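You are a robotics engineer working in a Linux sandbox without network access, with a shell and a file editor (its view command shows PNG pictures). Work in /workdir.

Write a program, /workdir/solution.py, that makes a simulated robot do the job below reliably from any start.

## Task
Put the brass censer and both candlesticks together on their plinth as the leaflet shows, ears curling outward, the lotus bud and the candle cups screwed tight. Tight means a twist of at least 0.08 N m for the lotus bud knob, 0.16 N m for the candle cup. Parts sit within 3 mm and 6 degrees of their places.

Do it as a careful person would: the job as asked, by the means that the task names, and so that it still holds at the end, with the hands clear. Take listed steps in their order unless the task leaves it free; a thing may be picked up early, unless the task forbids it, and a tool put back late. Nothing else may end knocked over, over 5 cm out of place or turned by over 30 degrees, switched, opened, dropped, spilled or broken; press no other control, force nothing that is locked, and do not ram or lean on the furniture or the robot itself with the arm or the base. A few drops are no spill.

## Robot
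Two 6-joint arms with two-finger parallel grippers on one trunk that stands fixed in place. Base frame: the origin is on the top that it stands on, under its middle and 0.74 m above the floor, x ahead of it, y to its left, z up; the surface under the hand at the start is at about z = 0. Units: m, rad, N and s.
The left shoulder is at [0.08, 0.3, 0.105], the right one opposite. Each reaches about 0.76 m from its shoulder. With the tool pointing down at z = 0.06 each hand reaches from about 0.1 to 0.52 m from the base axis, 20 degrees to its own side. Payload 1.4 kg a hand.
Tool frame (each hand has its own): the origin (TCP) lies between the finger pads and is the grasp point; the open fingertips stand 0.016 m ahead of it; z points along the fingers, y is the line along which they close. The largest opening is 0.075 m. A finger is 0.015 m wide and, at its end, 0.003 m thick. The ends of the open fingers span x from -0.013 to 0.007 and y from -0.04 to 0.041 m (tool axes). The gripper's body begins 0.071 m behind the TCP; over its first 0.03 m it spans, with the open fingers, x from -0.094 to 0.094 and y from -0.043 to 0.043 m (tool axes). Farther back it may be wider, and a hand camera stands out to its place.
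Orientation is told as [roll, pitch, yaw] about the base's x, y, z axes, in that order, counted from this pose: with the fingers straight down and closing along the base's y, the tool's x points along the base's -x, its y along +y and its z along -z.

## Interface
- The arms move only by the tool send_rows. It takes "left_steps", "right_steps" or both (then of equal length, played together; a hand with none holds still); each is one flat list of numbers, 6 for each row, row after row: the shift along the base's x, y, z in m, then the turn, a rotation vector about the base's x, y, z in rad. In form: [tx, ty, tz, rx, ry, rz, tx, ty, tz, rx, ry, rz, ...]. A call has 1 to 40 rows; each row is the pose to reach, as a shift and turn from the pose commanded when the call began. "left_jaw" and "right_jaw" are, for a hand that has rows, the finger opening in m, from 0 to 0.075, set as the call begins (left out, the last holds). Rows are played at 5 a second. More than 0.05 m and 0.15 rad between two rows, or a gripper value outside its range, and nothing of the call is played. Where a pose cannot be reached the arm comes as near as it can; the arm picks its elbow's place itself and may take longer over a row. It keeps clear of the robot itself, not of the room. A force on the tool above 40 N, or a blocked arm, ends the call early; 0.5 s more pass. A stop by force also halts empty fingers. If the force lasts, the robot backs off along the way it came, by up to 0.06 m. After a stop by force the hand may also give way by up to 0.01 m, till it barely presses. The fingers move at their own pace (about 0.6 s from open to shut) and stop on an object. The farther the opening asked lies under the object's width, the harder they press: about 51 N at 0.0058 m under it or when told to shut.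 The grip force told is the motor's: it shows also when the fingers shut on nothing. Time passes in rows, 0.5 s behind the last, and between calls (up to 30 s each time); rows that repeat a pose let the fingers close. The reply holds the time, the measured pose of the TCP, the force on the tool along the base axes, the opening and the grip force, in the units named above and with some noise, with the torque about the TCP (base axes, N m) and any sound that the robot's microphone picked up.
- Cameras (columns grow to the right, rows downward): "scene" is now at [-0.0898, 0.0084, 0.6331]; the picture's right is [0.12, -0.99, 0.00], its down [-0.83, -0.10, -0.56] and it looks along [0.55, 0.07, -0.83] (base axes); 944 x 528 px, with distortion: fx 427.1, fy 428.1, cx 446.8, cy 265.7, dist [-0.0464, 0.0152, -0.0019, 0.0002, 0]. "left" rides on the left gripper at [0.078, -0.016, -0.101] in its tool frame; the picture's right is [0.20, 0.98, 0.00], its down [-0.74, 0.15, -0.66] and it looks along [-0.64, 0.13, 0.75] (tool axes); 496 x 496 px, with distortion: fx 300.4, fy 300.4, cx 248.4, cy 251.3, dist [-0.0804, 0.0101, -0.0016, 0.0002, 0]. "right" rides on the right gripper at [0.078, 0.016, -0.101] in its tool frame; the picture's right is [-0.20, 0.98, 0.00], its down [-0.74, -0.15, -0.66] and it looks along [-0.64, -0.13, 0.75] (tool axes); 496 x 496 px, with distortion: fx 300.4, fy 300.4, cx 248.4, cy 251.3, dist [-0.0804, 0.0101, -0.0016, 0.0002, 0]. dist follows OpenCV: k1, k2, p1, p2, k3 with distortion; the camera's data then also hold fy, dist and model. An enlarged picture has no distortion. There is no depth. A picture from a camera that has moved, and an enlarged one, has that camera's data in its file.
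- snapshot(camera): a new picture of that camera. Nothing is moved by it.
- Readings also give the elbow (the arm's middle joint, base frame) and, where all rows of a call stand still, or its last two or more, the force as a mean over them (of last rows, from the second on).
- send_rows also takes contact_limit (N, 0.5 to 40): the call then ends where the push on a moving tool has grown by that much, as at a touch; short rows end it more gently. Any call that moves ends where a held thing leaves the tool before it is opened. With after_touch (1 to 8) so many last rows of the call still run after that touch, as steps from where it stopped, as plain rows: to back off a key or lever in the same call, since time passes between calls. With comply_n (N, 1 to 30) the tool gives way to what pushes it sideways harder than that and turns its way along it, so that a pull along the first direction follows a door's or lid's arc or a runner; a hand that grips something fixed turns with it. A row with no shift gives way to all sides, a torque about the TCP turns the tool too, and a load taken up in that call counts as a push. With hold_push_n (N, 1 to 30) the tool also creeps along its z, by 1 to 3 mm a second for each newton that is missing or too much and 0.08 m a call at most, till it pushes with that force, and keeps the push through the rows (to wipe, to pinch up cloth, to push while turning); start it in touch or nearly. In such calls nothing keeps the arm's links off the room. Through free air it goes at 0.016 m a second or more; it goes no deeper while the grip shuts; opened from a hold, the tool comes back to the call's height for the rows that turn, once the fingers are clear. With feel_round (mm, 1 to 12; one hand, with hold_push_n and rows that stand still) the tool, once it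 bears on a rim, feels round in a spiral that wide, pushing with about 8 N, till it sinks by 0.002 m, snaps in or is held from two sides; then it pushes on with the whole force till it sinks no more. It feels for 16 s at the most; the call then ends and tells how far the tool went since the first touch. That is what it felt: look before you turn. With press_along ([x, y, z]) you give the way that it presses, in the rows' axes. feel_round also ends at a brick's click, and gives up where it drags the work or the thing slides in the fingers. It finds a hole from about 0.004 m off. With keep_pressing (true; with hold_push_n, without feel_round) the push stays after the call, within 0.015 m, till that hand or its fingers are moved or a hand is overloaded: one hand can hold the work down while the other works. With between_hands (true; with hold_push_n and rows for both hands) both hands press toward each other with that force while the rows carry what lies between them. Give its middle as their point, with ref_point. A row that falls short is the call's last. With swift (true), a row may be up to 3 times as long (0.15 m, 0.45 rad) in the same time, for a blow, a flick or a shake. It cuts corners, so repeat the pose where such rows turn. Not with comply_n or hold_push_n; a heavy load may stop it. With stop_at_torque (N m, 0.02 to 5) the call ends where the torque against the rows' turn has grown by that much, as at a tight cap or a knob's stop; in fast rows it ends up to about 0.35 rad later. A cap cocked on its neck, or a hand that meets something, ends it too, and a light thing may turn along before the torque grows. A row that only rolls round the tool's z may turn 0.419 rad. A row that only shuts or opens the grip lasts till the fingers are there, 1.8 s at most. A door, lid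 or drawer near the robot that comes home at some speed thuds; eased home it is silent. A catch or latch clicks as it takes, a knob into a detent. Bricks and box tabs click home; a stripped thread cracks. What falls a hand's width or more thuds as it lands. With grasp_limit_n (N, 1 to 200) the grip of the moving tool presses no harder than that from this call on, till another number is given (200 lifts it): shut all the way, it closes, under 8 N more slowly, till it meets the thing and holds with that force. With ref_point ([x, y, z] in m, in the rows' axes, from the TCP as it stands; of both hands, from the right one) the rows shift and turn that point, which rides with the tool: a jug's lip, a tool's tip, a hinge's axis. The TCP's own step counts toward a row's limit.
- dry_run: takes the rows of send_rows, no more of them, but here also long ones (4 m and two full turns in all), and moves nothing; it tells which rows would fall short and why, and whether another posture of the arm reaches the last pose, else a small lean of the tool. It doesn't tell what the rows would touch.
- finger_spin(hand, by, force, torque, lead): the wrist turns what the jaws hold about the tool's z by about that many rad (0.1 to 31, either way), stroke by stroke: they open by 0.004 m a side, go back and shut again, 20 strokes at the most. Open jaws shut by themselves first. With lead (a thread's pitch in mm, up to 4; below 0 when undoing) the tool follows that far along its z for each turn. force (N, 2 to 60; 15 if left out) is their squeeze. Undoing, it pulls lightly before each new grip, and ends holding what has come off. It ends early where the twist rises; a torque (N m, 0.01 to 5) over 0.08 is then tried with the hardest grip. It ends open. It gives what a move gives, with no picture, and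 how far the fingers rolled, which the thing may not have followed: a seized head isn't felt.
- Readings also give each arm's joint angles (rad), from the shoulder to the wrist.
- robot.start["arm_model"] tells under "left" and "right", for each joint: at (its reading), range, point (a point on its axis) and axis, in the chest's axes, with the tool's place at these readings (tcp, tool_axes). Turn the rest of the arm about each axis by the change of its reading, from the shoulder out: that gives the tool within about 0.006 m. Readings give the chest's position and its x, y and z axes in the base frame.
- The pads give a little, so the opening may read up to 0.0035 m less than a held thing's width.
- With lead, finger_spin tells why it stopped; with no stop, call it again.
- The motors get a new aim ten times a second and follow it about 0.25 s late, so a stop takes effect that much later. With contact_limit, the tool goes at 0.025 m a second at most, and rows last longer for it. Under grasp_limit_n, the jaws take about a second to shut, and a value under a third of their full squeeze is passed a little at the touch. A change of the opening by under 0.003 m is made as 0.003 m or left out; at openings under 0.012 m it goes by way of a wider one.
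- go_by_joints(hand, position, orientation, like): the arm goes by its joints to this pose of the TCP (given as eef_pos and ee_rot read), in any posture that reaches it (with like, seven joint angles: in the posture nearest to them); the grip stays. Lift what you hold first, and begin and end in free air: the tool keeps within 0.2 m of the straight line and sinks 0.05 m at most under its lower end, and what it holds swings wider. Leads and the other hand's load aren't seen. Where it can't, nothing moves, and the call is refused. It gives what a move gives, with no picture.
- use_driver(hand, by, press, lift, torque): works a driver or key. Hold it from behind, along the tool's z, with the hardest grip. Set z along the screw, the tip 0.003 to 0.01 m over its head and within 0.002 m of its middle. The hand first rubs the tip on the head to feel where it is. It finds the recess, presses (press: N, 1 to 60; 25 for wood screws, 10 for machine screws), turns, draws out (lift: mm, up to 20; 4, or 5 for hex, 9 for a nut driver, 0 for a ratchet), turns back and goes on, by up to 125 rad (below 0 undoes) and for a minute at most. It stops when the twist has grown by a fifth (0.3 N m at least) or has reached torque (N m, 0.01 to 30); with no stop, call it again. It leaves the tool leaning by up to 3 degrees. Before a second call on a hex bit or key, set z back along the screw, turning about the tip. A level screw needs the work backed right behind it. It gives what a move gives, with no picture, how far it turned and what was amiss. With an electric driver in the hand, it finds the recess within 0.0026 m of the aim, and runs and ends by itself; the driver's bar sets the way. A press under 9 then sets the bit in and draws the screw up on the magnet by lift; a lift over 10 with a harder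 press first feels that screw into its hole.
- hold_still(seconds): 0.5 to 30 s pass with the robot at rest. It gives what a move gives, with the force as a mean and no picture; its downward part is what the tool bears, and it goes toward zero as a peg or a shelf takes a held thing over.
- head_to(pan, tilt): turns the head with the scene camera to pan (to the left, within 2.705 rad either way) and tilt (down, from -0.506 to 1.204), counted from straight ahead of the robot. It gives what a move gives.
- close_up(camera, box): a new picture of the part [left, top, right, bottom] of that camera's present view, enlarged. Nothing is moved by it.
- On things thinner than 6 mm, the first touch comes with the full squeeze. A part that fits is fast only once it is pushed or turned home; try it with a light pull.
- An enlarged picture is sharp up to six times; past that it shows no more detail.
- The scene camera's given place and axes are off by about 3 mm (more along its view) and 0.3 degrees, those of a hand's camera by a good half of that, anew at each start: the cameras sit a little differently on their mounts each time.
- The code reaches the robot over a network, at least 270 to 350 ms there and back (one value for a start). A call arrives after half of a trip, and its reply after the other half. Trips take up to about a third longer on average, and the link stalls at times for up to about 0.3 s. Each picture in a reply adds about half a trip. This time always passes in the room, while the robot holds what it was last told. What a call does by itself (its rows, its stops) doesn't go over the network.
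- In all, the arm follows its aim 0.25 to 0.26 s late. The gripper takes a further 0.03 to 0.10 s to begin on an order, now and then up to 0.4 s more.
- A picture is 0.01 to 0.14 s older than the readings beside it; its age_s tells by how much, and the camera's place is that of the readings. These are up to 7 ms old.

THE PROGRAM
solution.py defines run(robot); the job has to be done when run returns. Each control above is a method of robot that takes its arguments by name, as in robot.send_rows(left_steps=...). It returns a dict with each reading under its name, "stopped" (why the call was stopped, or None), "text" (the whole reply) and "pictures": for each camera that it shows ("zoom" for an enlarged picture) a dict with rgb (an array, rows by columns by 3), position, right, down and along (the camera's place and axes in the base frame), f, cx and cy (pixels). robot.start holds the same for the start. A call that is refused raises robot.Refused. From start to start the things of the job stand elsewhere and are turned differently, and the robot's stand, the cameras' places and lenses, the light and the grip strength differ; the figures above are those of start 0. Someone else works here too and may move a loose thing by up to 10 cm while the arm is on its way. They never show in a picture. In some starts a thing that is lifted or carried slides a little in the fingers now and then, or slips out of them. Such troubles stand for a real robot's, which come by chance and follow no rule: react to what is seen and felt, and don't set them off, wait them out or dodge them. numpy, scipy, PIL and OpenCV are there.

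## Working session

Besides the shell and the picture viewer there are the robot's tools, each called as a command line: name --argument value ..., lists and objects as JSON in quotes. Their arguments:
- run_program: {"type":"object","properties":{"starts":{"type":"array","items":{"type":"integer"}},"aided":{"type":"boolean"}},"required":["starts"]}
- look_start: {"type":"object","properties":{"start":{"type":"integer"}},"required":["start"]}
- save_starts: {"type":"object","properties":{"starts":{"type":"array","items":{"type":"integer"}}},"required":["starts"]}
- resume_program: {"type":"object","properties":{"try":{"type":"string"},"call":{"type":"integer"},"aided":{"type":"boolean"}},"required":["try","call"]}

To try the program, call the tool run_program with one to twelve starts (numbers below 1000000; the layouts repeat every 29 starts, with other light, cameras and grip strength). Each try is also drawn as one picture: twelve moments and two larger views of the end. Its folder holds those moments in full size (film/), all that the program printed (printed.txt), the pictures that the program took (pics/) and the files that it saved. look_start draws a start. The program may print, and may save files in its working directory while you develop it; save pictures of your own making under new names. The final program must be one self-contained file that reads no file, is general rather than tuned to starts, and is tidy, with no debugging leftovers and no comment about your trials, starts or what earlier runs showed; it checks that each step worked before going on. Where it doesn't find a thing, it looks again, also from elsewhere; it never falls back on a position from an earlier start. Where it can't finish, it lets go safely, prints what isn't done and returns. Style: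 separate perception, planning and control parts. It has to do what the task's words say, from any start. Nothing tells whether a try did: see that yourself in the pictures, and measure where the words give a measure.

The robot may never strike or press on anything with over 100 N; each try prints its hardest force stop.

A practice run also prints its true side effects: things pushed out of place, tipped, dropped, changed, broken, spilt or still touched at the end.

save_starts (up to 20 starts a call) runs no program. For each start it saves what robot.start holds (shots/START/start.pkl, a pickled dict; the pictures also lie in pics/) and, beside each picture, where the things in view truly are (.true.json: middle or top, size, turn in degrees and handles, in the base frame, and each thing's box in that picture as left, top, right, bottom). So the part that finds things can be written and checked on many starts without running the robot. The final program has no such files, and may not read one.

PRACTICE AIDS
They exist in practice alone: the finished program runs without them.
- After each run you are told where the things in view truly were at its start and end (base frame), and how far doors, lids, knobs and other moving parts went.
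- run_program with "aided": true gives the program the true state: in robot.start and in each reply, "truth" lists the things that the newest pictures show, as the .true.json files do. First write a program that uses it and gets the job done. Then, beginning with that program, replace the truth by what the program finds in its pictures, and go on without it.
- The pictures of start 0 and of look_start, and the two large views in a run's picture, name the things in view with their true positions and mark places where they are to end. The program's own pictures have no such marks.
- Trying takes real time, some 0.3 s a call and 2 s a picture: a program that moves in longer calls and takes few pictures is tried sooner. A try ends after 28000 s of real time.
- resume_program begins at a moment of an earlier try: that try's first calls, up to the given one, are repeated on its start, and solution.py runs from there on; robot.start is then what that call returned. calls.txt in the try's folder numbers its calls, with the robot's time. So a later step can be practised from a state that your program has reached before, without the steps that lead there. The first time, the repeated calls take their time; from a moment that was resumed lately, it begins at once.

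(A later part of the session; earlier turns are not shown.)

View /tmp/m.png

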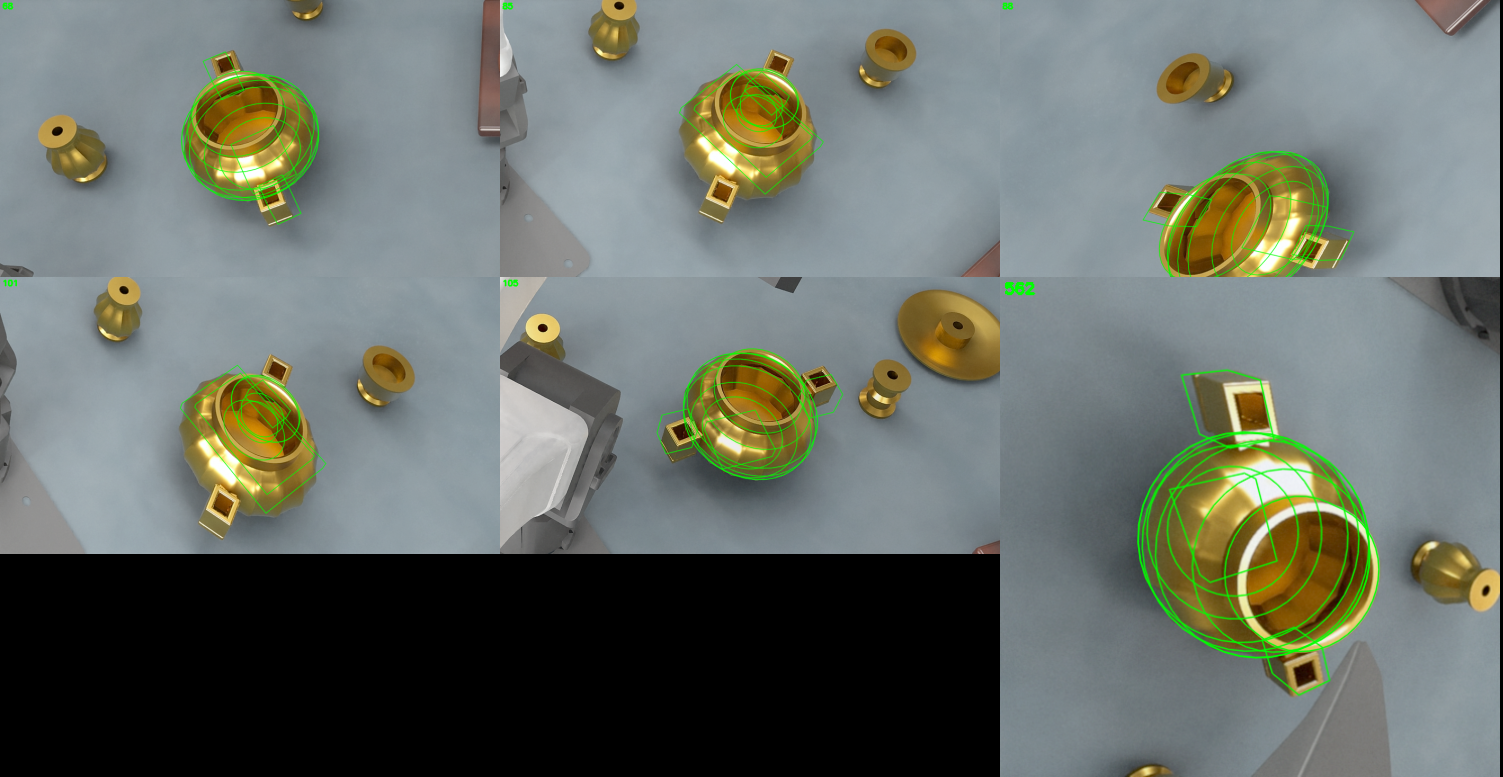

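```bash
cd /workdir && ls dev src && wc -l src/* && cat src/40_find.py
```

```text
dev:
an.py
an2.py
ba.py
cal_test.py
carve.py
carve_show.py
cov_stat.py
cov_test.py
e1.py
ed.py
few.py
fit_test.py
kin.py
lg.sh
lib.py
mk.sh
mont.py
off.py
ofl.py
plan_ck.py
plan_test.py
r1.py
rec.py
refine.py
replay.py
s1.py
s2.py
s3.py
selfc.py
servo.py
sl.sh
slides.py
src_025
src_027
src_028
sv.py
t1.py
t2.py
t3.py
t4.py
t5.py
tour.py
tr.py

src:
00_head.py
10_arm.py
20_shapes.py
21_parts.py
22_hand.py
23_scene.py
30_view.py
35_fit.py
40_find.py
50_plan.py
55_grasp.py
56_planner.py
60_drive.py
70_look.py
75_hands.py
80_job.py
   125 src/00_head.py
   154 src/10_arm.py
   181 src/20_shapes.py
    65 src/21_parts.py
    57 src/22_hand.py
   179 src/23_scene.py
   293 src/30_view.py
   284 src/35_fit.py
   276 src/40_find.py
   187 src/50_plan.py
   231 src/55_grasp.py
   236 src/56_planner.py
   307 src/60_drive.py
   382 src/70_look.py
   328 src/75_hands.py
   123 src/80_job.py
  3408 total
# =============================================================================
# Perception: finding things
# =============================================================================

SURE, LIKELY = 0.7, 0.5
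TABLE_AREA = (-0.06, 0.72), (-0.88, 0.88)
EAR_IN_BLOCK = shift(z=5 * MM) @ turn(1, 3 * DEG)


def table_coloured(rgb):
    return rgb[..., 2] - rgb[..., 0] > 0.03 * (rgb[..., 2] + rgb[..., 0])


def grown(mask, pixels):
    return cv2.dilate(mask.astype(np.uint8), cv2.getStructuringElement(cv2.MORPH_ELLIPSE, (2 * pixels + 1,) * 2))


def find_plinth(view, arms):
    """The best place for the plinth's dark red top in a wide view; None if none is good."""
    step, half = 4 * MM, 52
    grid = level_grid((-0.1, 0.7), (-0.7, 0.7), step, PLINTH_TOP)
    colours = view.colours_at(grid)
    red, green, blue = np.moveaxis(colours, -1, 0)
    evidence = ((red - green > 0.03 * (red + green)) & (red - green > 1.3 * (green - blue))) * 1.0 - table_coloured(colours)
    evidence *= cv2.remap(silhouette(view, arms), view.pixels(grid).astype(np.float32), None, cv2.INTER_NEAREST) == 0
    offsets, best = level_grid((-half * step, (half + 0.5) * step), (-half * step, (half + 0.5) * step), step, 0), None
    for yaw in np.arange(0, 180, 2) * DEG:
        outside = (abs(apply(turn(2, -yaw), offsets)) - PLINTH.high)[..., :2].max(-1)
        top, border = outside < 0, (outside > 0) & (outside < 0.025)
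        score = cv2.filter2D(evidence, -1, top / top.sum() - border / border.sum(), borderType=cv2.BORDER_CONSTANT)
        if score.max() > (best[0] if best else 0.8):
            best = score.max(), standing(*grid.reshape(-1, 3)[score.argmax(), :2], 0, yaw)
    return best and Body(PLINTH, best[1], spread(5, 5, 1.5, 0.15, 0.15, 2))


def find_leaflet(landmarks, rng):
    """The leaflet's leaning board as an obstacle, from the landmarks in its print; None if they show none."""
    points = landmarks[(abs(landmarks - [0.58, 0, 0.17]) < [0.27, 0.8, 0.13]).all(1)]
    if len(points) < 30:
        return None
    corners = points[rng.integers(0, len(points), (200, 3))]
    normals = np.cross(corners[:, 1] - corners[:, 0], corners[:, 2] - corners[:, 0])
    near = (abs(((points[:, None] - corners[:, 0]) * unit(normals)).sum(-1)) < 4 * MM) & (norm(normals) > 1e-3)
    points = points[near[:, near.sum(0).argmax()]]
    if len(points) < 25:
        return None
    normal = np.linalg.svd(points - points.mean(0), full_matrices=False)[2][2]
    frame = standing(*points.mean(0)[:2], 0, np.arctan(normal[1] / normal[0]))
    local = apply(inverse(frame), points) / MM
    slope, foot = np.polyfit(local[:, 2], local[:, 0], 1)
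    left, right = np.percentile(local[:, 1], [1, 99])
    span = min(left - 30, right - 400), max(right + 30, left + 400)
    side = [(foot - 6, 0), (foot + 285 * slope - 6, 285), (foot + 285 * slope + 40, 285), (foot + 285 * slope + 90, 0)]
    return Body(Shape("leaflet", [Piece(np.array([(x, y, z) for x, z in side for y in span]) * MM, "paper", None)]), frame)


def brass_blobs(view, known):
    """Patches of brass on the table that no known body explains, as (place, radius), largest first."""
    wooden = [body for body in known if body.shape.look == "wood"]
    explained = silhouette(view, [body for body in known if body not in wooden])
    brass = (tint(view.smooth, "brass") > 0.8) & (grown(explained, 2 if view.camera == "scene" else 7) == 0)
    count, labels, boxes, _ = cv2.connectedComponentsWithStats(grown(brass, 2))
    table = table_coloured(view.smooth) | (silhouette(view, wooden) > 0)
    blobs = []
    for label in np.flatnonzero(boxes[1:, 4] > 40) + 1:
        left, top, width, height, _ = boxes[label]
        window = np.s_[max(top - 8, 0):top + height + 8, max(left - 8, 0):left + width + 8]
        own = labels[window] == label
        place = view.on_level([left + width / 2, top + height / 2], 0.02)[0]
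        scale = view.scale_at(place)
        area, radius = (brass[window] & own).sum() / scale ** 2, max(width, height) / 2 / scale
        on_table = all(low < value < high for value, (low, high) in zip(place, TABLE_AREA))
        if on_table and area > 1.1e-4 and radius < 0.15 and table[window][(grown(own, 6) > 0) & ~own].mean() > 0.15:
            blobs.append((area, place, radius))
    return [blob[1:] for blob in sorted(blobs, key=lambda blob: -blob[0])]


def well_seen(view, points, blockers):
    """Which points a wide view shows with room for a part around them."""
    pixels, mask = view.pixels(points), past_fingers(view)
    seen = view.inside(pixels, 30) & ((norm(points - view.eye) < 0.45) | (view.camera == "scene"))
    for corner in itertools.product((-25, 25), repeat=2):
        seen[seen] = mask[tuple((pixels[seen] + corner).astype(int).T[::-1])] > 0
    seen[seen] = ~hidden(view.eye, points[seen], blockers, 8 * MM)
    return seen


def usual_rests(shape):
    """How a part stands at the start: upright, but the bud lies and the ears are in their block."""
    if shape is KNOB:
        return [rest for rest in shape.rests if abs(rest[2, 2]) < 0.5]
    return [EAR_IN_BLOCK if shape is EAR else np.eye(4)]


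class Cover:
    """Tells how a part would fall, in some views, on brass that nothing else explains and on bare ground."""

    def __init__(self, shape, views, others):
        self.shape, self.views, self.maps = shape, views, []
        for view in views:
            alike, robot, wood = (grown(silhouette(view, [body for body in others if body.shape.look == look]), 2) > 0
                                  for look in ("brass", "robot", "wood"))
            level = tint(view.smooth, "brass")
            brass = level > np.where(wood, 0.9, 0.6)
            bare = (level < 0.55) & (table_coloured(view.smooth) | (tint(view.smooth, "wood") > 0.8)) & ~robot
            self.maps.append((np.dstack([brass, bare]) & ~alike[..., None]).astype(np.uint8))

    def shares(self, poses, views=None):
        """For each pose, the shares of the part on such brass and on bare ground, each summed over the views."""
        points = apply(poses, self.shape.filling)
        return sum(cv2.remap(marks, view.pixels(points).astype(np.float32), None, cv2.INTER_NEAREST).mean(1)
                   for view, marks in zip(views or self.views, self.maps)).T


def apart(shape, poses, pose):
    """How far a shape at each of some poses is from itself at another, on average."""
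    return norm(apply(poses, shape.filling[:16]) - apply(pose, shape.filling[:16])).mean(-1)


def in_hand(grip, tool, pose, doubt, sinking):
    """A gripped part at a pose, with its doubt given about the pinch; it may also have sunk by about sinking (mm)."""
    carry = lever(tool @ shift(z=FINGER_END / 2), pose[:3, 3])
    body = Body(grip.part.shape, pose, carry @ doubt @ carry.T + spread(0, 0, sinking, 0, 0, 0))
    body.hand = grip.side
    return body


def as_before(grip, tool):
    """A gripped part as it sits in the hand if it has not slid."""
    if grip.anchor is not None:
        return in_hand(grip, tool, tool @ grip.anchor, spread(0.5, 0.4, 0.5, 0.8, 1.2, 0.8), 0.6)
    return in_hand(grip, tool, tool @ grip.pose, spread(0.9, 0.5, 0.9, grip.hold.give, 1.5, grip.hold.give), 0.8)


def as_slid(grip, tool, cover):
    """The likeliest ways in which a gripped part may have slid and swung between the pads."""
    shape, pinch, pose = grip.part.shape, tool @ shift(z=FINGER_END / 2), tool @ grip.pose
    slides = np.arange(-42, 43, 3) * MM
    x, z, swings = np.array(np.meshgrid(slides, slides, np.arange(-60, 61, 5) * DEG)).reshape(3, -1)
    changes = turn(1, swings)
    changes[:, 0, 3], changes[:, 2, 3] = x, z
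    poses = pinch @ changes @ inverse(pinch) @ pose
    oddness = np.hypot(x, z) + 3 * np.maximum(changes[:, :3, 3] @ pinch[2, :3], 0) + 0.04 * abs(swings)
    held = shape.distance(apply(inverse(poses), pinch[:3, 3])) < 14 * MM
    poses = poses[held] if held.any() else pose[None]
    scores = [1, -2] @ cover.shares(poses) - 2 * oddness[held if held.any() else 0]
    guesses = [pose, shift(z=-5 * MM) @ pose] + [pinch @ turn(axis, sign * 7 * DEG) @ inverse(pinch) @ pose
                                                 for axis in (0, 2) for sign in (-1, 1) if grip.hold.slanted]
    for _ in range(9):
        guesses.append(poses[scores.argmax()])
        scores[apart(shape, poses, guesses[-1]) < 4.5 * MM] = -np.inf
    return [in_hand(grip, tool, guess, spread(2, 0.6, 2, grip.hold.give, 4, grip.hold.give), 2.5) for guess in guesses]


class Sighting:
    """A guess at a gripped part, and at what it is to be seated on, as fitted to views.

    merit weighs how well the views bear it out against how far it has moved from the expected pose.
    """

    def __init__(self, bodies, views, cover, expected):
        self.part, self.guides, self.views = bodies[0], bodies[1:], views
        self.outline = (self.part.borne_out - 0.4).sum()
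        self.brass, bare = cover.shares(self.part.pose[None], views)[:, 0]
        self.astray = bare / (self.brass + bare + 0.1)
        self.moved, swing = apart(self.part.shape, self.part.pose, expected), difference(self.part.pose, expected)[3:]
        self.merit = self.outline + 40 * (self.brass - bare) - min(1.2 * self.moved / MM, 14) - min(norm(swing) / DEG, 16)

    @property
    def sure(self):
        return self.outline > 9 and self.part.support > SURE and self.astray < 0.13

    @property
    def clear(self):
        return self.outline > 7 and self.part.borne_out.mean() > LIKELY + 0.08 and self.astray < 0.25

    @property
    def possible(self):
        """Whether the views show some of the part, and nothing that speaks against this guess."""
        return self.clear or (self.brass > 0.2 and self.astray < 0.13 and self.part.evidence > -0.01)


def brass_mask(view, body):
    """Where a body's brass would show; the tenon of an ear in its block does not."""
    pairs = list(zip(hulls_of(view, body), body.shape.pieces))[len(post_under(body)):]
    return paint(np.zeros(view.size[::-1], np.uint8), [hull for hull, piece in pairs if piece.look == "brass"])


def likely_bodies(view, place, radius, guesses, known):
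    """Slides each guess, a (shape, rest), over a blob. Returns the bodies that match best, and the best of each shape."""
    scale = 750
    patch = view.patch(view.pixels(place), int((2 * radius + 0.03) * scale), scale / view.scale_at(place))
    level = np.clip((tint(patch.rgb, "brass") - 0.35) / 0.55, 0, 1)
    unseen = (silhouette(patch, [body for body in known if body.shape.look != "wood"]) > 0) | ~patch.rgb.any(2)
    level[unseen] = 0.4
    spot = np.array(np.mgrid[:len(level), :len(level)]) - len(level) / 2
    blob = max((level * ~unseen)[np.hypot(*spot) < 1.2 * radius * scale].sum(), 1)
    matches = []
    for shape, rest in guesses:
        height, ranked = apply(rest, shape.centre)[2], []
        start = view.on_level(view.pixels(place), height)[0]
        for pose in shape.turned(rest, 15 * DEG):
            body = Body(shape, shift(*(start - apply(pose, shape.centre))[:2]) @ pose)
            mask = brass_mask(patch, body)
            left, top, width, tall = cv2.boundingRect(grown(mask, 5))
            mask = mask[top:top + tall, left:left + width].astype(np.float32)
            if not 0 < mask.sum() < 4 * blob:
                continue
            rim = mask - cv2.GaussianBlur(mask, (0, 0), 2.0)
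            fill = cv2.matchTemplate(level, mask, cv2.TM_CCORR) / mask.sum()
            score = cv2.matchTemplate(level, rim, cv2.TM_CCORR) / (rim * mask).sum() * fill
            score += 0.3 * fill * min(mask.sum() / blob, 1)
            rows, columns = np.mgrid[:len(score), :len(score[0])]
            score[np.hypot(columns - left, rows - top) > (radius + 0.01) * scale] = 0
            _, best, _, corner = cv2.minMaxLoc(score)
            moved = patch.on_level(patch.pixels(start) + corner - [left, top], height)[0]
            ranked.append((best, Body(shape, shift(*(moved - start)) @ body.pose)))
        ranked.sort(key=lambda match: -match[0])
        turned_round = [match for match in ranked[2:] if (match[1].pose @ inverse(ranked[0][1].pose))[0, 0] < -0.5]
        matches += [ranked[:2] + turned_round[:1]] * bool(ranked)
    matches.sort(key=lambda group: -group[0][0])
    shapes = [group[0][1].shape for group in matches]
    groups = [group for rank, group in enumerate(matches) if rank < 3 or shapes[rank] not in shapes[:rank]]
    return [body for score, body in sum(groups, []) if score > max(0.3, 0.5 * matches[0][0][0])]


def brass_shown(view, bodies, others):
    """For each body: how much of it shows beside all else, how much of that is brass, and how much bare table or wood."""
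    masks = [brass_mask(view, body) for body in bodies]
    alone = sum(masks, silhouette(view, [other for other in others if other.shape.look != "wood"])) == 1
    shares = []
    for body, mask in zip(bodies, masks):
        colours = view.rgb[alone & (mask > 0)]
        shown = len(colours) / max(mask.sum(), 1) * view.inside(view.pixels(body.box)).mean()
        brass = tint(colours, "brass") > 0.5
        bare = table_coloured(colours.astype(float)) | (~brass & (tint(colours, "wood") > 0.8))
        shares.append((shown, brass.sum() / max(len(colours), 1), bare.sum() / max(len(colours), 1)))
    return shares


def identify(view, place, radius, guesses, known):
    """The part that best explains a blob in an enlarged view; None if none does."""
    bodies = likely_bodies(view, place, radius, guesses, known)
    for body in bodies:
        tilt = 0.3 if lean_of(body.pose) < DEG else 2 if post_under(body) else 8
        others, centre = known + post_under(body), shift(*body.shape.centre)
        start = body.pose @ centre
        for refits in range(3):
            before, body.pose, body.doubt = body.support, start @ inverse(centre), spread(4, 4, 1.5, tilt, tilt, 10)
            fit_bodies([body], [view], others, 3 * MM)
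            start = nudge(start, difference(body.pose @ centre, start) * [1, 1, 0, 0, 0, 1])
            if not max(before, 0.3) + 0.03 < body.support < SURE + 0.1:
                break
        body.support *= min(1.0, brass_shown(view, [body], others)[0][1] / 0.75, body.shown / 0.62) - 0.025 * refits
    brass = tint(view.smooth, "brass") > 0.5
    return max((body for body in bodies if body.support > SURE), default=None,
               key=lambda body: body.evidence * brass[brass_mask(view, body) > 0].sum())


def merged(bodies, frame):
    """Several bodies as one, with its origin in frame."""
    pieces = [Piece(apply(inverse(frame) @ body.pose, piece.corners), piece.look, piece.give, piece.round)
              for body in bodies for piece in body.shape.pieces]
    return Body(Shape("stack", pieces), frame)


def table_plane(points, spreads):
    """The change of frame that lays measured points of the table top on z = 0."""
    rows, weights = np.c_[points[:, :2], np.ones(len(points))], 1 / spreads ** 2
    for _ in range(5):
        normal = rows.T @ (rows * weights[:, None]) + np.diag(np.array([0.4 * DEG, 0.4 * DEG, 5 * MM]) ** -2)
        plane = np.linalg.solve(normal, rows.T @ (weights * points[:, 2]))
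        weights = 1 / (spreads ** 2 + (rows @ plane - points[:, 2]) ** 2)
    return nudge(np.eye(4), np.array([0, 0, -plane[2], -plane[1], plane[0], 0]))
```

```bash
cd /workdir && cat /tmp/id2.py; echo ------; cat /tmp/id3.py; echo ------; cat dev/ofl.py; echo -----; cat dev/plan_ck.py; cat dev/ed.py
```

```text
exec(open('/workdir/dev/ofl.py').read())
S=shapes(); ims=[]
_lb=likely_bodies
def likely_bodies(*a):
    global BB
    BB=_lb(*a); return BB
for a in sys.argv[1:]:
    run,n=a.split(':'); n=int(n)
    k=[k for k in records(run) if k['tag']=='blob' and k['n']==n][0]
    v=kept(run,n); known=[Body(S[n],p) for n,p in k['bodies'] if n in S]
    arms={s:Arm(s) for s in SIDES}
    for s in SIDES: known+=robot_bodies(s,arms[s].true_frames(k['qs'][s]),0.075)
    b=identify(v,k['place'],k['radius'],[(sh,rest) for sh in PARTS for rest in usual_rests(sh)],known)
    print(run,n,k['place'],[(b.shape.name[-4:],round(yaw_of(b.pose)/DEG),round(b.support,2),round(b.shown,2),round(float(b.evidence),4)) for b in BB],[p[0] for p in k['post']])
    ims.append(label(wire(v,[b] if b else BB[:1]),n))
sheet(ims,500,3)
------
# all recorded blobs: new identify against what was recorded
exec(open('/workdir/dev/ofl.py').read())
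S=shapes(); tot=same=0
for run in [os.path.basename(r) for r in sorted(glob.glob('/workdir/runs/02[67]_*'))][int(sys.argv[1])::2]:
    R=recs(run)
    for k in [k for k in records(run) if k['tag']=='blob']:
        v=kept(run,k['n']); known=[Body(S[n],p) for n,p in k['bodies'] if n in S]
        arms={s:Arm(s) for s in SIDES}
        for s in SIDES: known+=robot_bodies(s,arms[s].true_frames(k['qs'][s]),0.075)
        if k['post'] and lean_of(k['post'][0][1])>10*DEG and k['post'][0][0]!='lotus bud': continue
        b=identify(v,k['place'],k['radius'],[(sh,rest) for sh in PARTS for rest in usual_rests(sh)],known)
        tot+=1; old=k['post'][0] if k['post'] else None
        if (b is None and old is None) or (b and old and b.shape.name==old[0] and norm(b.pose[:3,3]-old[1][:3,3])<0.003): same+=1; continue
        T=[t for r in R[max(0,k['n']-30):k['n']] for t in r['reply'].get('truth') or [] if b and b.shape.name in t['name']]
        err=min([norm(np.array(t['centre'])-b.middle) for t in T],default=9)
        print(run,k['n'],'new',b and (b.shape.name,round(b.support,2),round(yaw_of(b.pose)/DEG),round(err*1000)),'old',old and (old[0],round(yaw_of(old[1])/DEG)),flush=True)
    records.cache_clear(); recs.cache_clear()
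print(tot,same)
------
import sys,glob,pickle,time,json,os,functools
sys.path.insert(0,"/workdir/dev")
for f in sorted(glob.glob('/workdir/src/[0-8]*.py')): exec(compile(open(f).read(),f,'exec'))
from off import load
np.set_printoptions(precision=4,suppress=True,linewidth=220)
_REC=None
def log(*a): print('  LOG',*a)
def keep(*a,**k): pass
def log_fit(*a,**k): pass
def checkpoint_(*a): pass
class Recorder: pass
_src=open('/workdir/dev/rec.py').read(); exec(_src[_src.index('import io'):_src.index('_view_of=')])
def loadall(f):
    o=[]
    with open(f,'rb') as h:
        while True:
            try: o.append(pickle.load(h))
            except (EOFError,pickle.UnpicklingError): return o
def rundir(r):
    return r if '/' in r else sorted(glob.glob(f'/workdir/runs/{r}'))[-1]
@functools.cache
def recs(run): return loadall(rundir(run)+'/rec.pkl')
@functools.cache
def picfiles(run):
    run=rundir(run); rec=recs(run); fs=sorted(glob.glob(run+'/pics/*.png'),key=lambda f:int(os.path.basename(f).split('_')[0]))
    fs=[f for f in fs if not os.path.basename(f).startswith('000_')]; M={};k=0
    for r in rec:
        if r['npic'] and k<len(fs): M[r['n']]=fs[k]
        k+=r['npic']
    return M
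@functools.cache
def gains(run):
    return {c:white_balance(View(load(rundir(run)+f'/pics/000_{c}.png'),c)) for c in('scene','left','right')}
def view_at(run,n,camera,pose):
    v=View(load(picfiles(run)[n]),camera,pose); v.rgb=cv2.transform(v.rgb,np.diag(gains(run)[camera])); v.n=n; return v
@functools.cache
def records(run): return loadall(rundir(run)+'/views.pkl')
def kept(run,n):
    k=[k for k in records(run) if k['tag']!='fit' and k['n']==n][0]; v=view_at(run,n,k['camera'],k['pose']); v.info=k; return v
def shapes(): return {s.name:s for s in list(PARTS)+[PLINTH,EAR_POST,POST]}
def fits(run,what=None): return [k for k in records(run) if k['tag']=='fit' and (what is None or k['what'] in what)]
def shape_of(n): return shapes()[n] if isinstance(n,str) else Shape('stack',[Piece(*p) for p in n])
def setup(run,k):
    S=shapes(); V=[view_at(run,*v) for v in k['views']]; B=[Body(shape_of(n),p,c) for n,p,c in k['prior']]
    for b,h in zip(B,k.get('hands',[])): b.hand=h
    O=[Body(S[n],p) for n,p in k['others'] if n in S]
    for s in SIDES: O+=robot_bodies(s,k['frames'][s],k['widths'][s])
    return B,V,O
def replay(run,k):
    B,V,O=setup(run,k)
    for v,d in zip(V,k.get('doubts',[])): v.doubt=d
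    V=fit_bodies(B,V,O,k['reach']); return B,V,O,fit_bodies.found
def upright(v,im=None):
    im=v.rgb if im is None else im
    return im if v.camera=='scene' else im[::-1,::-1]
def label(im,t):
    im=np.ascontiguousarray(im); cv2.putText(im,str(t),(4,16),0,0.5,(0,255,0),2); return im
def overlay(v,bodies,found=None,vi=0,crop=False,size=400,gam=0.75):
    P=np.concatenate([v.pixels(b.box) for b in bodies]); lo=np.clip(P.min(0)-8,0,v.size); hi=np.clip(P.max(0)+8,0,v.size)
    if not crop: lo,hi=np.zeros(2),v.size
    s=size/max((hi-lo).max(),10); im=cv2.warpAffine(v.rgb,np.array([[s,0,-lo[0]*s],[0,s,-lo[1]*s]]),(size,int((hi-lo)[1]*s)),flags=cv2.INTER_CUBIC); im=(255*(im/255.)**gam).astype(np.uint8)
    for bi,b in enumerate(bodies):
        if found is not None:
            if (vi,bi) not in found: continue
            o,t,_=found[vi,bi]
        else: o=Outline(v,b); t=np.ones(len(o))
        for u,k in zip(v.pixels(apply(b.pose,o.points)),t): cv2.circle(im,tuple(int(a) for a in (u-lo)*s*16),14,(0,255,0) if k>0.5 else (255,0,0),-1,cv2.LINE_AA,4)
    return np.ascontiguousarray(upright(v,im))
def wire(v,bodies,im=None,col=(0,255,0)):
    im=np.ascontiguousarray((255*(v.rgb/255.)**0.7).astype(np.uint8)) if im is None else im
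    for b in bodies:
        for o,P in hulls_of(v,b):
            if len(P)>2: cv2.polylines(im,[np.round(P*16).astype(np.int32)],True,col,1,cv2.LINE_AA,4)
    return im
def sheet(ims,W=450,cols=3,out='/tmp/m.png'):
    ims=[cv2.resize(im,None,fx=W/im.shape[1],fy=W/im.shape[1],interpolation=cv2.INTER_AREA) for im in ims]; rows=[]
    for i in range(0,len(ims),cols):
        r=ims[i:i+cols]; H=max(x.shape[0] for x in r); row=np.hstack([np.pad(x,((0,H-x.shape[0]),(0,0),(0,0))) for x in r]); rows.append(np.pad(row,((0,0),(0,W*cols-row.shape[1]+3),(0,0))))
    cv2.imwrite(out,np.vstack(rows)[...,::-1])
def raw(run,n):
    f=picfiles(run)[n]; im=cv2.imread(f)[...,::-1]; r=[r for r in recs(run) if r['n']==n][0]
    if r['args'].get('camera') in SIDES: im=im[::-1,::-1]
    return im
def show_fit(run,k,size=400,crop=False):
    B,V,O,found=replay(run,k); return [label(overlay(v,B,found,i,crop,size),f"{k['what']} {v.n} "+' '.join(f'{b.support:.2f}' for b in B)) for i,v in enumerate(V)]
-----
exec(open('/workdir/dev/ofl.py').read())
def log(*a): pass
def lean_deg(g): return round(np.arccos(-g.pose[2,2])/DEG)
def dry(job,verbose=False):
    sc,pl,ARMS=job.scene,job.planner,job.driver.arms; out=[]; n=0
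    while (seats:=sc.pending()) and n<32:
        n+=1; sh=seats[0].shape; nm=sh.name.split()[-1]; t0=time.time()
        def force(seat):
            b=seat.part or next((b for b in sc.loose if b.shape is sh),None) or Body(sh,None); b.pose=seat.pose; sc.fill(seat,b); seat.tight=True
        if seats[0].part: seats[0].tight=True; continue
        if not any(b.shape is sh for b in sc.loose): out.append(nm+'?'); force(seats[0]); continue
        try: m=pl.next_move(seats)
        except Trouble as e: out.append(nm.upper()+'!take'); force(seats[0]); continue
        g=m.grasp; tag=f"{nm}:{g.side[0]}{lean_deg(g)}/{g.cost:.0f}"
        if m.seat is None: out.append(nm.upper()+'!plan'); force(seats[0]); continue
        sc.forget(m.part); sc.grip=Grip(g.side,m.part,g.hold,inverse(g.pose))
        for k in range(4):
            if sp:=pl.target(m.seat).spin_for(ARMS[g.side],sc.grip): break
            h=pl.handover(sc.grip,m.seat)
            if not h: tag+='!HAND'; continue
            g=h.taking; tag+=f">{g.side[0]}{lean_deg(g)}h{sh.holds.index(g.hold)}/{h.cost:.0f}"; sc.grip=Grip(g.side,m.part,g.hold,inverse(g.pose))
        m.part.pose=m.seat.pose@turn(2,sp[0] if sp else 0); sc.fill(m.seat,m.part)
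        if m.seat.base is None: tag+='R'
        if m.seat.twist:
            for P,L in((3,10),(16,5)):
                s=pl.stroke(m.seat,P,L); tag+=f"[{s.grasp.side[0]}{(s.begin-s.end)/DEG:.0f}]" if s else '[NONE]'
            m.seat.tight=True
        if time.time()-t0>6: tag+=f'({time.time()-t0:.0f}s)'
        if verbose or g.cost>6 or '[' in tag or 'R' in tag or '>' in tag or '!' in tag: out.append(tag)
    return ' '.join(out)
def survey_ck(run):
    l=[l for l in open(rundir(run)+'/log.txt') if 'CHECKPOINT' in l and 'survey' in l]
    return restore(os.path.basename(rundir(run)),int(l[0].split()[3])) if l else None
if __name__=='__main__':
    for a in sys.argv[1:]:
        t0=time.time(); job=restore(a.split(':')[0],int(a.split(':')[1])) if ':' in a else survey_ck(a)
        print(a,dry(job) if job else 'no survey',f'{time.time()-t0:.0f}s',flush=True)
def sub(f,a,b,c=1):
    f=f if '/' in f else __import__('glob').glob(f'/workdir/src/{f}*')[0]
    s=open(f).read(); assert a in s,(f,a); open(f,'w').write(s.replace(a,b,c))
def between(f,a,b,new):
    f=f if '/' in f else __import__('glob').glob(f'/workdir/src/{f}*')[0]
    s=open(f).read(); i=s.index(a); j=s.index(b,i+1) if b else len(s); open(f,'w').write(s[:i]+new+s[j:])
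```

```bash
cd /workdir && cat src/35_fit.py && sed -n 1,181p src/20_shapes.py | grep -n "def turned" -A12
```

```text
# =============================================================================
# Perception: fitting shapes to outlines
# =============================================================================

ROUGHNESS = {"brass": 0.16 * MM, "wood": 0.45 * MM}
EDGE_BIAS = 0.2 * MM
EDGE_POINTS = 6


def spread(*values):
    """A pose covariance from spreads in mm (x, y, z) and degrees (about x, y, z)."""
    return np.diag((np.array(values, float) * np.repeat([MM, DEG], 3)) ** 2)


def lever(frame, point):
    """The matrix that gives the small move of a point on a frame, in the base's axes, from the frame's in its own."""
    carry = np.kron(np.eye(2), frame[:3, :3])
    carry[:3, 3:] = np.cross(frame[:3, :3].T, point - frame[:3, 3]).T
    return carry


def tint(rgb, look):
    """How much colours lean toward a material: about 1 on it, 0 on the table."""
    red, green, blue = (rgb[..., i].astype(np.float32) for i in range(3))
    if look == "brass":
        return np.clip((np.minimum(green, 1.1 * red) - blue) / (green + blue + 16) / 0.3, 0, 1.3)
    if look == "wood":
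        return np.clip((red - np.minimum(green, blue)) / (red + blue + 16) / 0.12 + 0.4, 0, 1.3)
    return np.zeros_like(red)


def hulls_of(view, body):
    """For each piece: its corners on the picture's hull, in order, and their pixels."""
    pixels, first, hulls = view.pixels(apply(body.pose, body.shape.corners)), 0, []
    for piece in body.shape.pieces:
        own = pixels[first:first + len(piece.corners)]
        first += len(own)
        order = cv2.convexHull(own.astype(np.float32), returnPoints=False)[:, 0] if own.min() > -9e3 else []
        hulls.append((order, own[order]))
    return hulls


def paint(mask, hulls):
    for _, pixels in hulls:
        if len(pixels) > 2:
            cv2.fillConvexPoly(mask, np.round(pixels * 16).astype(np.int32), 1, shift=4)
    return mask


def silhouette(view, bodies):
    mask = np.zeros(view.size[::-1], np.uint8)
    for body in bodies:
        pixels = view.pixels(body.box)
        if (pixels.max(0) > 0).all() and (pixels.min(0) < view.size).all():
            paint(mask, hulls_of(view, body))
    return mask


def hidden(eye, points, bodies, margin=0.0):
    """Which points have one of the bodies, grown by margin, between them and the eye."""
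    out = np.zeros(len(points), bool)
    for body in bodies:
        back = inverse(body.pose)
        start = apply(back, eye)
        ways = apply(back, points) - start
        along = np.clip((body.shape.middle - start) @ ways.T / (ways ** 2).sum(1), 0, 1)
        near = np.flatnonzero(norm(start + along[:, None] * ways - body.shape.middle) < body.shape.radius + margin)
        for piece in body.shape.pieces if len(near) else ():
            height, rate = piece.planes[:, :3] @ start + piece.planes[:, 3] - margin, ways[near] @ piece.planes[:, :3].T
            cross = -height / np.where(abs(rate) < 1e-12, 1e-12, rate)
            enter = np.where(rate <= -1e-12, cross, 0.1).max(1)
            leave = np.where(rate > -1e-12, cross, 1).min(1)
            out[near] |= np.maximum(enter, 0.1) < np.minimum(leave, 1 - 3 * MM / norm(ways[near]))
    return out


class Outline:
    """Points on the visible outer outline of a body in a view, with their outward normals."""

    def __init__(self, view, body, others=(), count=220):
        hulls = hulls_of(view, body)
        extent = np.ptp(np.clip(view.pixels(body.box), 0, view.size), axis=0).sum()
        gap = max(1.0, 2 * extent / count)
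        columns = []
        for piece, (order, pixels) in zip(body.shape.pieces, hulls):
            if piece.give is None or len(order) < 3:
                continue
            sides = np.roll(pixels, -1, 0) - pixels
            run = np.r_[0, np.cumsum(norm(sides))]
            marks = np.arange(gap * (0.37 * len(columns) % 1), run[-1], gap)
            edge = np.minimum(np.searchsorted(run, marks, "right") - 1, len(order) - 1)
            start, end = order[edge], np.roll(order, -1)[edge]
            share = ((marks - run[edge]) / np.maximum(norm(sides)[edge], 1e-9))[:, None]
            normals = unit(sides[edge])[:, ::-1] * [1, -1]
            normals *= np.sign(((pixels[edge] - pixels.mean(0)) * normals).sum(1))[:, None]
            grazing = piece.round & (piece.corners[start, 2] != piece.corners[end, 2])
            columns.append((piece.corners[start] * (1 - share) + piece.corners[end] * share, normals,
                            np.maximum(piece.give, 0.012 * grazing), np.full(len(marks), piece.look)))
        if not columns:
            columns = [(np.zeros((0, 3)), np.zeros((0, 2)), np.zeros(0), np.zeros(0, str))]
        points, normals, give, looks = (np.concatenate(c) for c in zip(*columns))
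        places = apply(body.pose, points)
        pixels = view.pixels(places)
        own = paint(np.zeros(view.size[::-1], np.uint8), hulls)
        alike = silhouette(view, [o for o in others if o.shape.look == body.shape.look])

        def covered(mask, distance):
            spot = np.clip(np.round(pixels + distance * normals).astype(int), 0, view.size - 1)
            return mask[spot[:, 1], spot[:, 0]] > 0

        keep = view.inside(pixels, 3) & ~covered(own, 1.6) & ~covered(own, 3.5)
        self.whole = max(keep.sum(), 1)
        keep &= ~covered(alike, 0) & ~covered(alike, 4)
        keep[keep] = ~hidden(view.eye, places[keep], others, 0.7 * MM)
        self.points, self.normals, self.give, self.looks = points[keep], normals[keep], give[keep], looks[keep]
        self.pixels = pixels[keep]
        self.scale = view.scale_at(body.middle)
        self.spacing = gap / self.scale

    def __len__(self):
        return len(self.points)


def tint_slopes(view, look, shrink):
    """Gradient of the tint, in a picture made smaller by shrink; its length is at most 1."""
    key = look, shrink
    if key not in view.slopes:
        small = view.rgb if shrink == 1 else cv2.resize(view.rgb, None, fx=1 / shrink, fy=1 / shrink,
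                                                        interpolation=cv2.INTER_AREA)
        level = cv2.GaussianBlur(np.minimum(tint(small, look), 1), (0, 0), 1.0)
        slope = np.dstack([cv2.Sobel(level, cv2.CV_32F, 1, 0), cv2.Sobel(level, cv2.CV_32F, 0, 1)]) / 8
        view.slopes[key] = slope / np.sqrt((slope ** 2).sum(2, keepdims=True) + 0.1 ** 2)
    return view.slopes[key]


def best_shift(view, outline, reach, shrink=None):
    """The shift in pixels, within reach, that lays an outline best on the picture, and its score."""
    look = max(ROUGHNESS, key=lambda look: (outline.looks == look).sum())
    shrink = shrink or max(1, int(round(reach / 12)), int(outline.scale / 1500))
    slopes, used = tint_slopes(view, look, shrink), outline.looks == look
    steps = np.arange(-int(reach / shrink) - 1, int(reach / shrink) + 2)
    spots = np.round((outline.pixels[used] + 0.5) / shrink - 0.5).astype(int)
    columns = np.clip(spots[:, :1] + steps, 0, slopes.shape[1] - 1)
    rows = np.clip(spots[:, 1:] + steps, 0, slopes.shape[0] - 1)
    facing = -np.einsum("nrck,nk->nrc", slopes[rows[:, :, None], columns[:, None, :]],
                        outline.normals[used].astype(np.float32))
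    score = (np.maximum(facing, 0) ** 2).sum(0) / max(len(facing), 8)
    score *= 1 - 0.1 * (steps[:, None] ** 2 + steps ** 2) / steps[-1] ** 2
    row, column = np.unravel_index(score.argmax(), score.shape)
    return np.array([steps[column], steps[row]]) * float(shrink), float(score.max())


def rod_shift(view, pixels, normals, reach):
    """The shift in pixels, across a rod and within reach, that lays both its sides best on edges; None if none does."""
    across = np.linalg.svd(normals, full_matrices=False)[2][0]
    sides = [normals @ across > 0.9, normals @ across < -0.9]
    if min(side.sum() for side in sides) < 6:
        return None
    steps = np.arange(-int(reach) - 2, int(reach) + 2.1, 0.5)
    colours = cv2.remap(view.smooth, (pixels[:, None] + steps[:, None] * across).astype(np.float32), None,
                        cv2.INTER_LINEAR, borderMode=cv2.BORDER_REPLICATE)
    contrast = norm(colours[:, 4:] - colours[:, :-4]) / (colours[:, 2:-2].mean(2) + 40)
    peaks = contrast ** 2 / (contrast ** 2 + 0.06 ** 2) * (contrast >= maximum_filter1d(contrast, 3))
    edges = gaussian_filter1d(maximum_filter1d(peaks, 5), 2)
    score = np.sqrt(edges[sides[0]].mean(0) * edges[sides[1]].mean(0)) * (1 - 0.1 * (steps[2:-2] / reach) ** 2)
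    rod_shift.last = score  #D
    return steps[2 + score.argmax()] * across if score.max() > 0.3 else None


def rough_edges(view, outline, reach, offsets, weights):
    """Edges for the first stages of a fit, in which a steel rod is matched as a whole."""
    steel = outline.looks == "steel"
    move = rod_shift(view, outline.pixels[steel], outline.normals[steel], reach) if steel.any() else None
    weights[steel] = 0
    if move is not None:
        offsets[steel, 0], weights[steel, 0] = outline.normals[steel] @ move, 1
    return offsets, weights


def edges_near(view, outline, reach):
    """For each outline point, the likeliest edges along its normal: offsets (px) and weights."""
    offsets = np.arange(-reach - 5, reach + 5.1, 0.5, dtype=np.float32)
    line = outline.pixels[:, None] + offsets[:, None] * outline.normals[:, None]
    sideways = outline.normals[:, None, ::-1] * [1, -1]
    colours = sum(cv2.remap(view.smooth, (line + s * sideways).astype(np.float32), None, cv2.INTER_LINEAR,
                            borderMode=cv2.BORDER_REPLICATE) for s in (-1.2, 0, 1.2)) / 3
    level = np.zeros(colours.shape[:2], np.float32)
    for look in set(outline.looks):
        level[outline.looks == look] = np.minimum(tint(colours[outline.looks == look], look), 1)
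    slope = norm(colours[:, 4:] - colours[:, :-4])[:, 7:-7]
    left, here, right = slope[:, :-2], slope[:, 1:-1], slope[:, 2:]
    inner = np.maximum(level[:, :-20], level[:, 5:-15])
    outer = np.minimum(level[:, 15:-5], level[:, 20:])
    sense = np.clip(0.25 + 1.5 * (inner - outer), 0.03, 1) * np.clip(1.25 - outer, 0.1, 1)
    sense[outline.looks == "steel"] = 0.6
    contrast = here / (colours[:, 10:-10].mean(2) + 40)
    weight = sense * contrast ** 2 / (contrast ** 2 + 0.06 ** 2) * (here >= left) * (here > right)
    place = offsets[10:-10] + 0.25 * (left - right) / np.minimum(left - 2 * here + right, -1e-6)
    best = np.argsort(-weight, 1)[:, :3]
    weight = np.take_along_axis(weight, best, 1)
    return np.where(weight > 0, np.take_along_axis(place, best, 1), 0), weight


def fit_bodies(bodies, views, others=(), reach=0.004):
    """Moves bodies and cameras, within their doubts, so that the outlines lie on the pictures' edges.

    reach is how far off a body may be. Sets each body's pose, doubt, shown (the share of its outline
    that is not hidden), support (the share of that which was found), borne_out (how well each point
    was found, in the views that agree) and evidence (by what length the found outline outweighs the
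    rest). Returns copies of the views with their new poses and doubts.
    """
    views = [copy.copy(view) for view in views]
    things = list(bodies) + views
    priors = [thing.pose for thing in things]
    pairs = list(itertools.product(range(len(views)), range(len(bodies))))
    posed = 6 * len(things)
    stiffness = block_diag(*[np.linalg.inv(thing.doubt) for thing in things],
                           np.eye(len(pairs)), np.eye(len(pairs)) / 1.2 ** 2)
    extra, links = np.zeros(2 * len(pairs)), np.eye(len(stiffness))
    for v, b in pairs:
        if bodies[b].hand == views[v].camera:
            first = 6 * (len(bodies) + v)
            links[6 * b:6 * b + 6, first:first + 6] = -lever(shift(*views[v].eye), bodies[b].pose[:3, 3])
    stiffness = links.T @ stiffness @ links
    normal, found = stiffness, {}
    for stage, (search, width) in enumerate(((0, 3.0), (6, 2.5), (4, 1.4), (3, 0.9))):
        sets = []
        for pair, (v, b) in enumerate(pairs):
            view, body = views[v], bodies[b]
            outline = Outline(view, body, [o for o in bodies if o is not body] + list(others))
            if len(outline) < 10:
                continue
            grow = max(1.0, outline.scale / 3500)
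            if stage == 0:
                move, score = best_shift(view, outline, reach * outline.scale)
                offsets, weights = (outline.normals @ move)[:, None], np.full((len(outline), 1), float(score > 0.12))
            else:
                offsets, weights = edges_near(view, outline, int(search * grow))
            if stage < 2:
                offsets, weights = rough_edges(view, outline, reach * outline.scale, offsets, weights)
            sets.append((pair, outline, offsets, weights, width * grow))
        for _ in range(2 if stage == 0 else 4):
            away = np.r_[np.concatenate([difference(t.pose, p) for t, p in zip(things, priors)]), extra]
            normal, slope, found = stiffness.copy(), stiffness @ away, {}
            for pair, outline, offsets, weights, sigma in sets:
                v, b = pairs[pair]
                view, body = views[v], bodies[b]
                places = apply(body.pose, outline.points)
                local = apply(inverse(view.pose), places)
                pull = np.c_[outline.normals, -(outline.normals * local[:, :2]).sum(1) / local[:, 2]]
                pull = (pull * view.focal[0] / local[:, 2:]) @ view.pose[:3, :3].T
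                give = outline.give * abs((pull @ body.pose[:3, :3])[:, :2] * outline.points[:, :2]).sum(1)
                bias, swell, blur = pair, len(pairs) + pair, np.hypot(0.25, EDGE_BIAS * outline.scale)
                moved = ((view.pixels(places) - outline.pixels) * outline.normals).sum(1) + extra[bias] * blur
                misses = (moved + give * (extra[swell] - 1))[:, None] - offsets
                widths = np.hypot(sigma, give)[:, None] if stage else np.full((len(outline), 1), 1e3)
                odds = weights * np.exp(-0.5 * (misses / widths) ** 2)
                trust = odds.sum(1) / (odds.sum(1) + 0.12)
                miss = (odds * misses).sum(1) / (odds.sum(1) + 1e-9)
                noise = np.hypot(np.hypot(0.3 if stage else 1.5, ROUGHNESS[body.shape.look] * outline.scale), 0.8 * give)
                weight = trust / noise ** 2 * EDGE_POINTS / max(len(outline), 100)
                rows = np.c_[pull, np.cross(places - body.pose[:3, 3], pull),
                             -pull, -np.cross(places - view.eye, pull), np.full(len(pull), blur), give]
                used = np.r_[6 * b + np.arange(6), 6 * (len(bodies) + v) + np.arange(6), posed + bias, posed + swell]
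                normal[np.ix_(used, used)] += rows.T @ (rows * weight[:, None])
                slope[used] += rows.T @ (weight * miss)
                found[v, b] = outline, trust
            change = -np.linalg.solve(normal, slope)
            for thing, step in zip(things, change[:posed].reshape(-1, 6)):
                thing.pose = nudge(thing.pose, step)
            extra += change[posed:]
    covariance = np.linalg.inv(normal)
    for index, thing in enumerate(things):
        thing.doubt = covariance[6 * index:6 * index + 6, 6 * index:6 * index + 6]
    for b, body in enumerate(bodies):
        seen = [(outline, trust) for (_, own), (outline, trust) in found.items() if own == b]
        body.shown = max((len(outline) / outline.whole for outline, _ in seen), default=0.0)
        body.support = float(np.concatenate([trust for _, trust in seen]).mean()) if seen else 0.0
        body.borne_out = np.concatenate([[]] + [trust for _, trust in seen if trust.mean() > 0.45])
        body.evidence = sum((trust - 0.55).sum() * outline.spacing for outline, trust in seen)
    fit_bodies.found = {k: (*v, None) for k, v in found.items()}  #D
    return views


89:    def turned(self, rest, step):
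90-        """A rest turned about the vertical in steps, through all the ways in which it looks different."""
91-        span = self.period if abs(rest[2, 2]) > 0.999 else 2 * np.pi
92-        return turn(2, np.arange(0, max(span - 1e-6, 1e-6), step)) @ rest
93-
94-    @functools.cached_property
95-    def field(self):
96-        """Distances to the shape on a grid around it: first corner, cell size, values."""
97-        cell = max(1.25 * MM, (np.prod(self.high - self.low + 0.03) / 3e5) ** (1 / 3))
98-        corner = self.low - 0.015
99-        filled = np.zeros(np.ceil((self.high + 0.015 - corner) / cell).astype(int) + 1, bool)
100-        for piece in self.pieces:
101-            spans = tuple(slice(int(a), int(b) + 2) for a, b in
```

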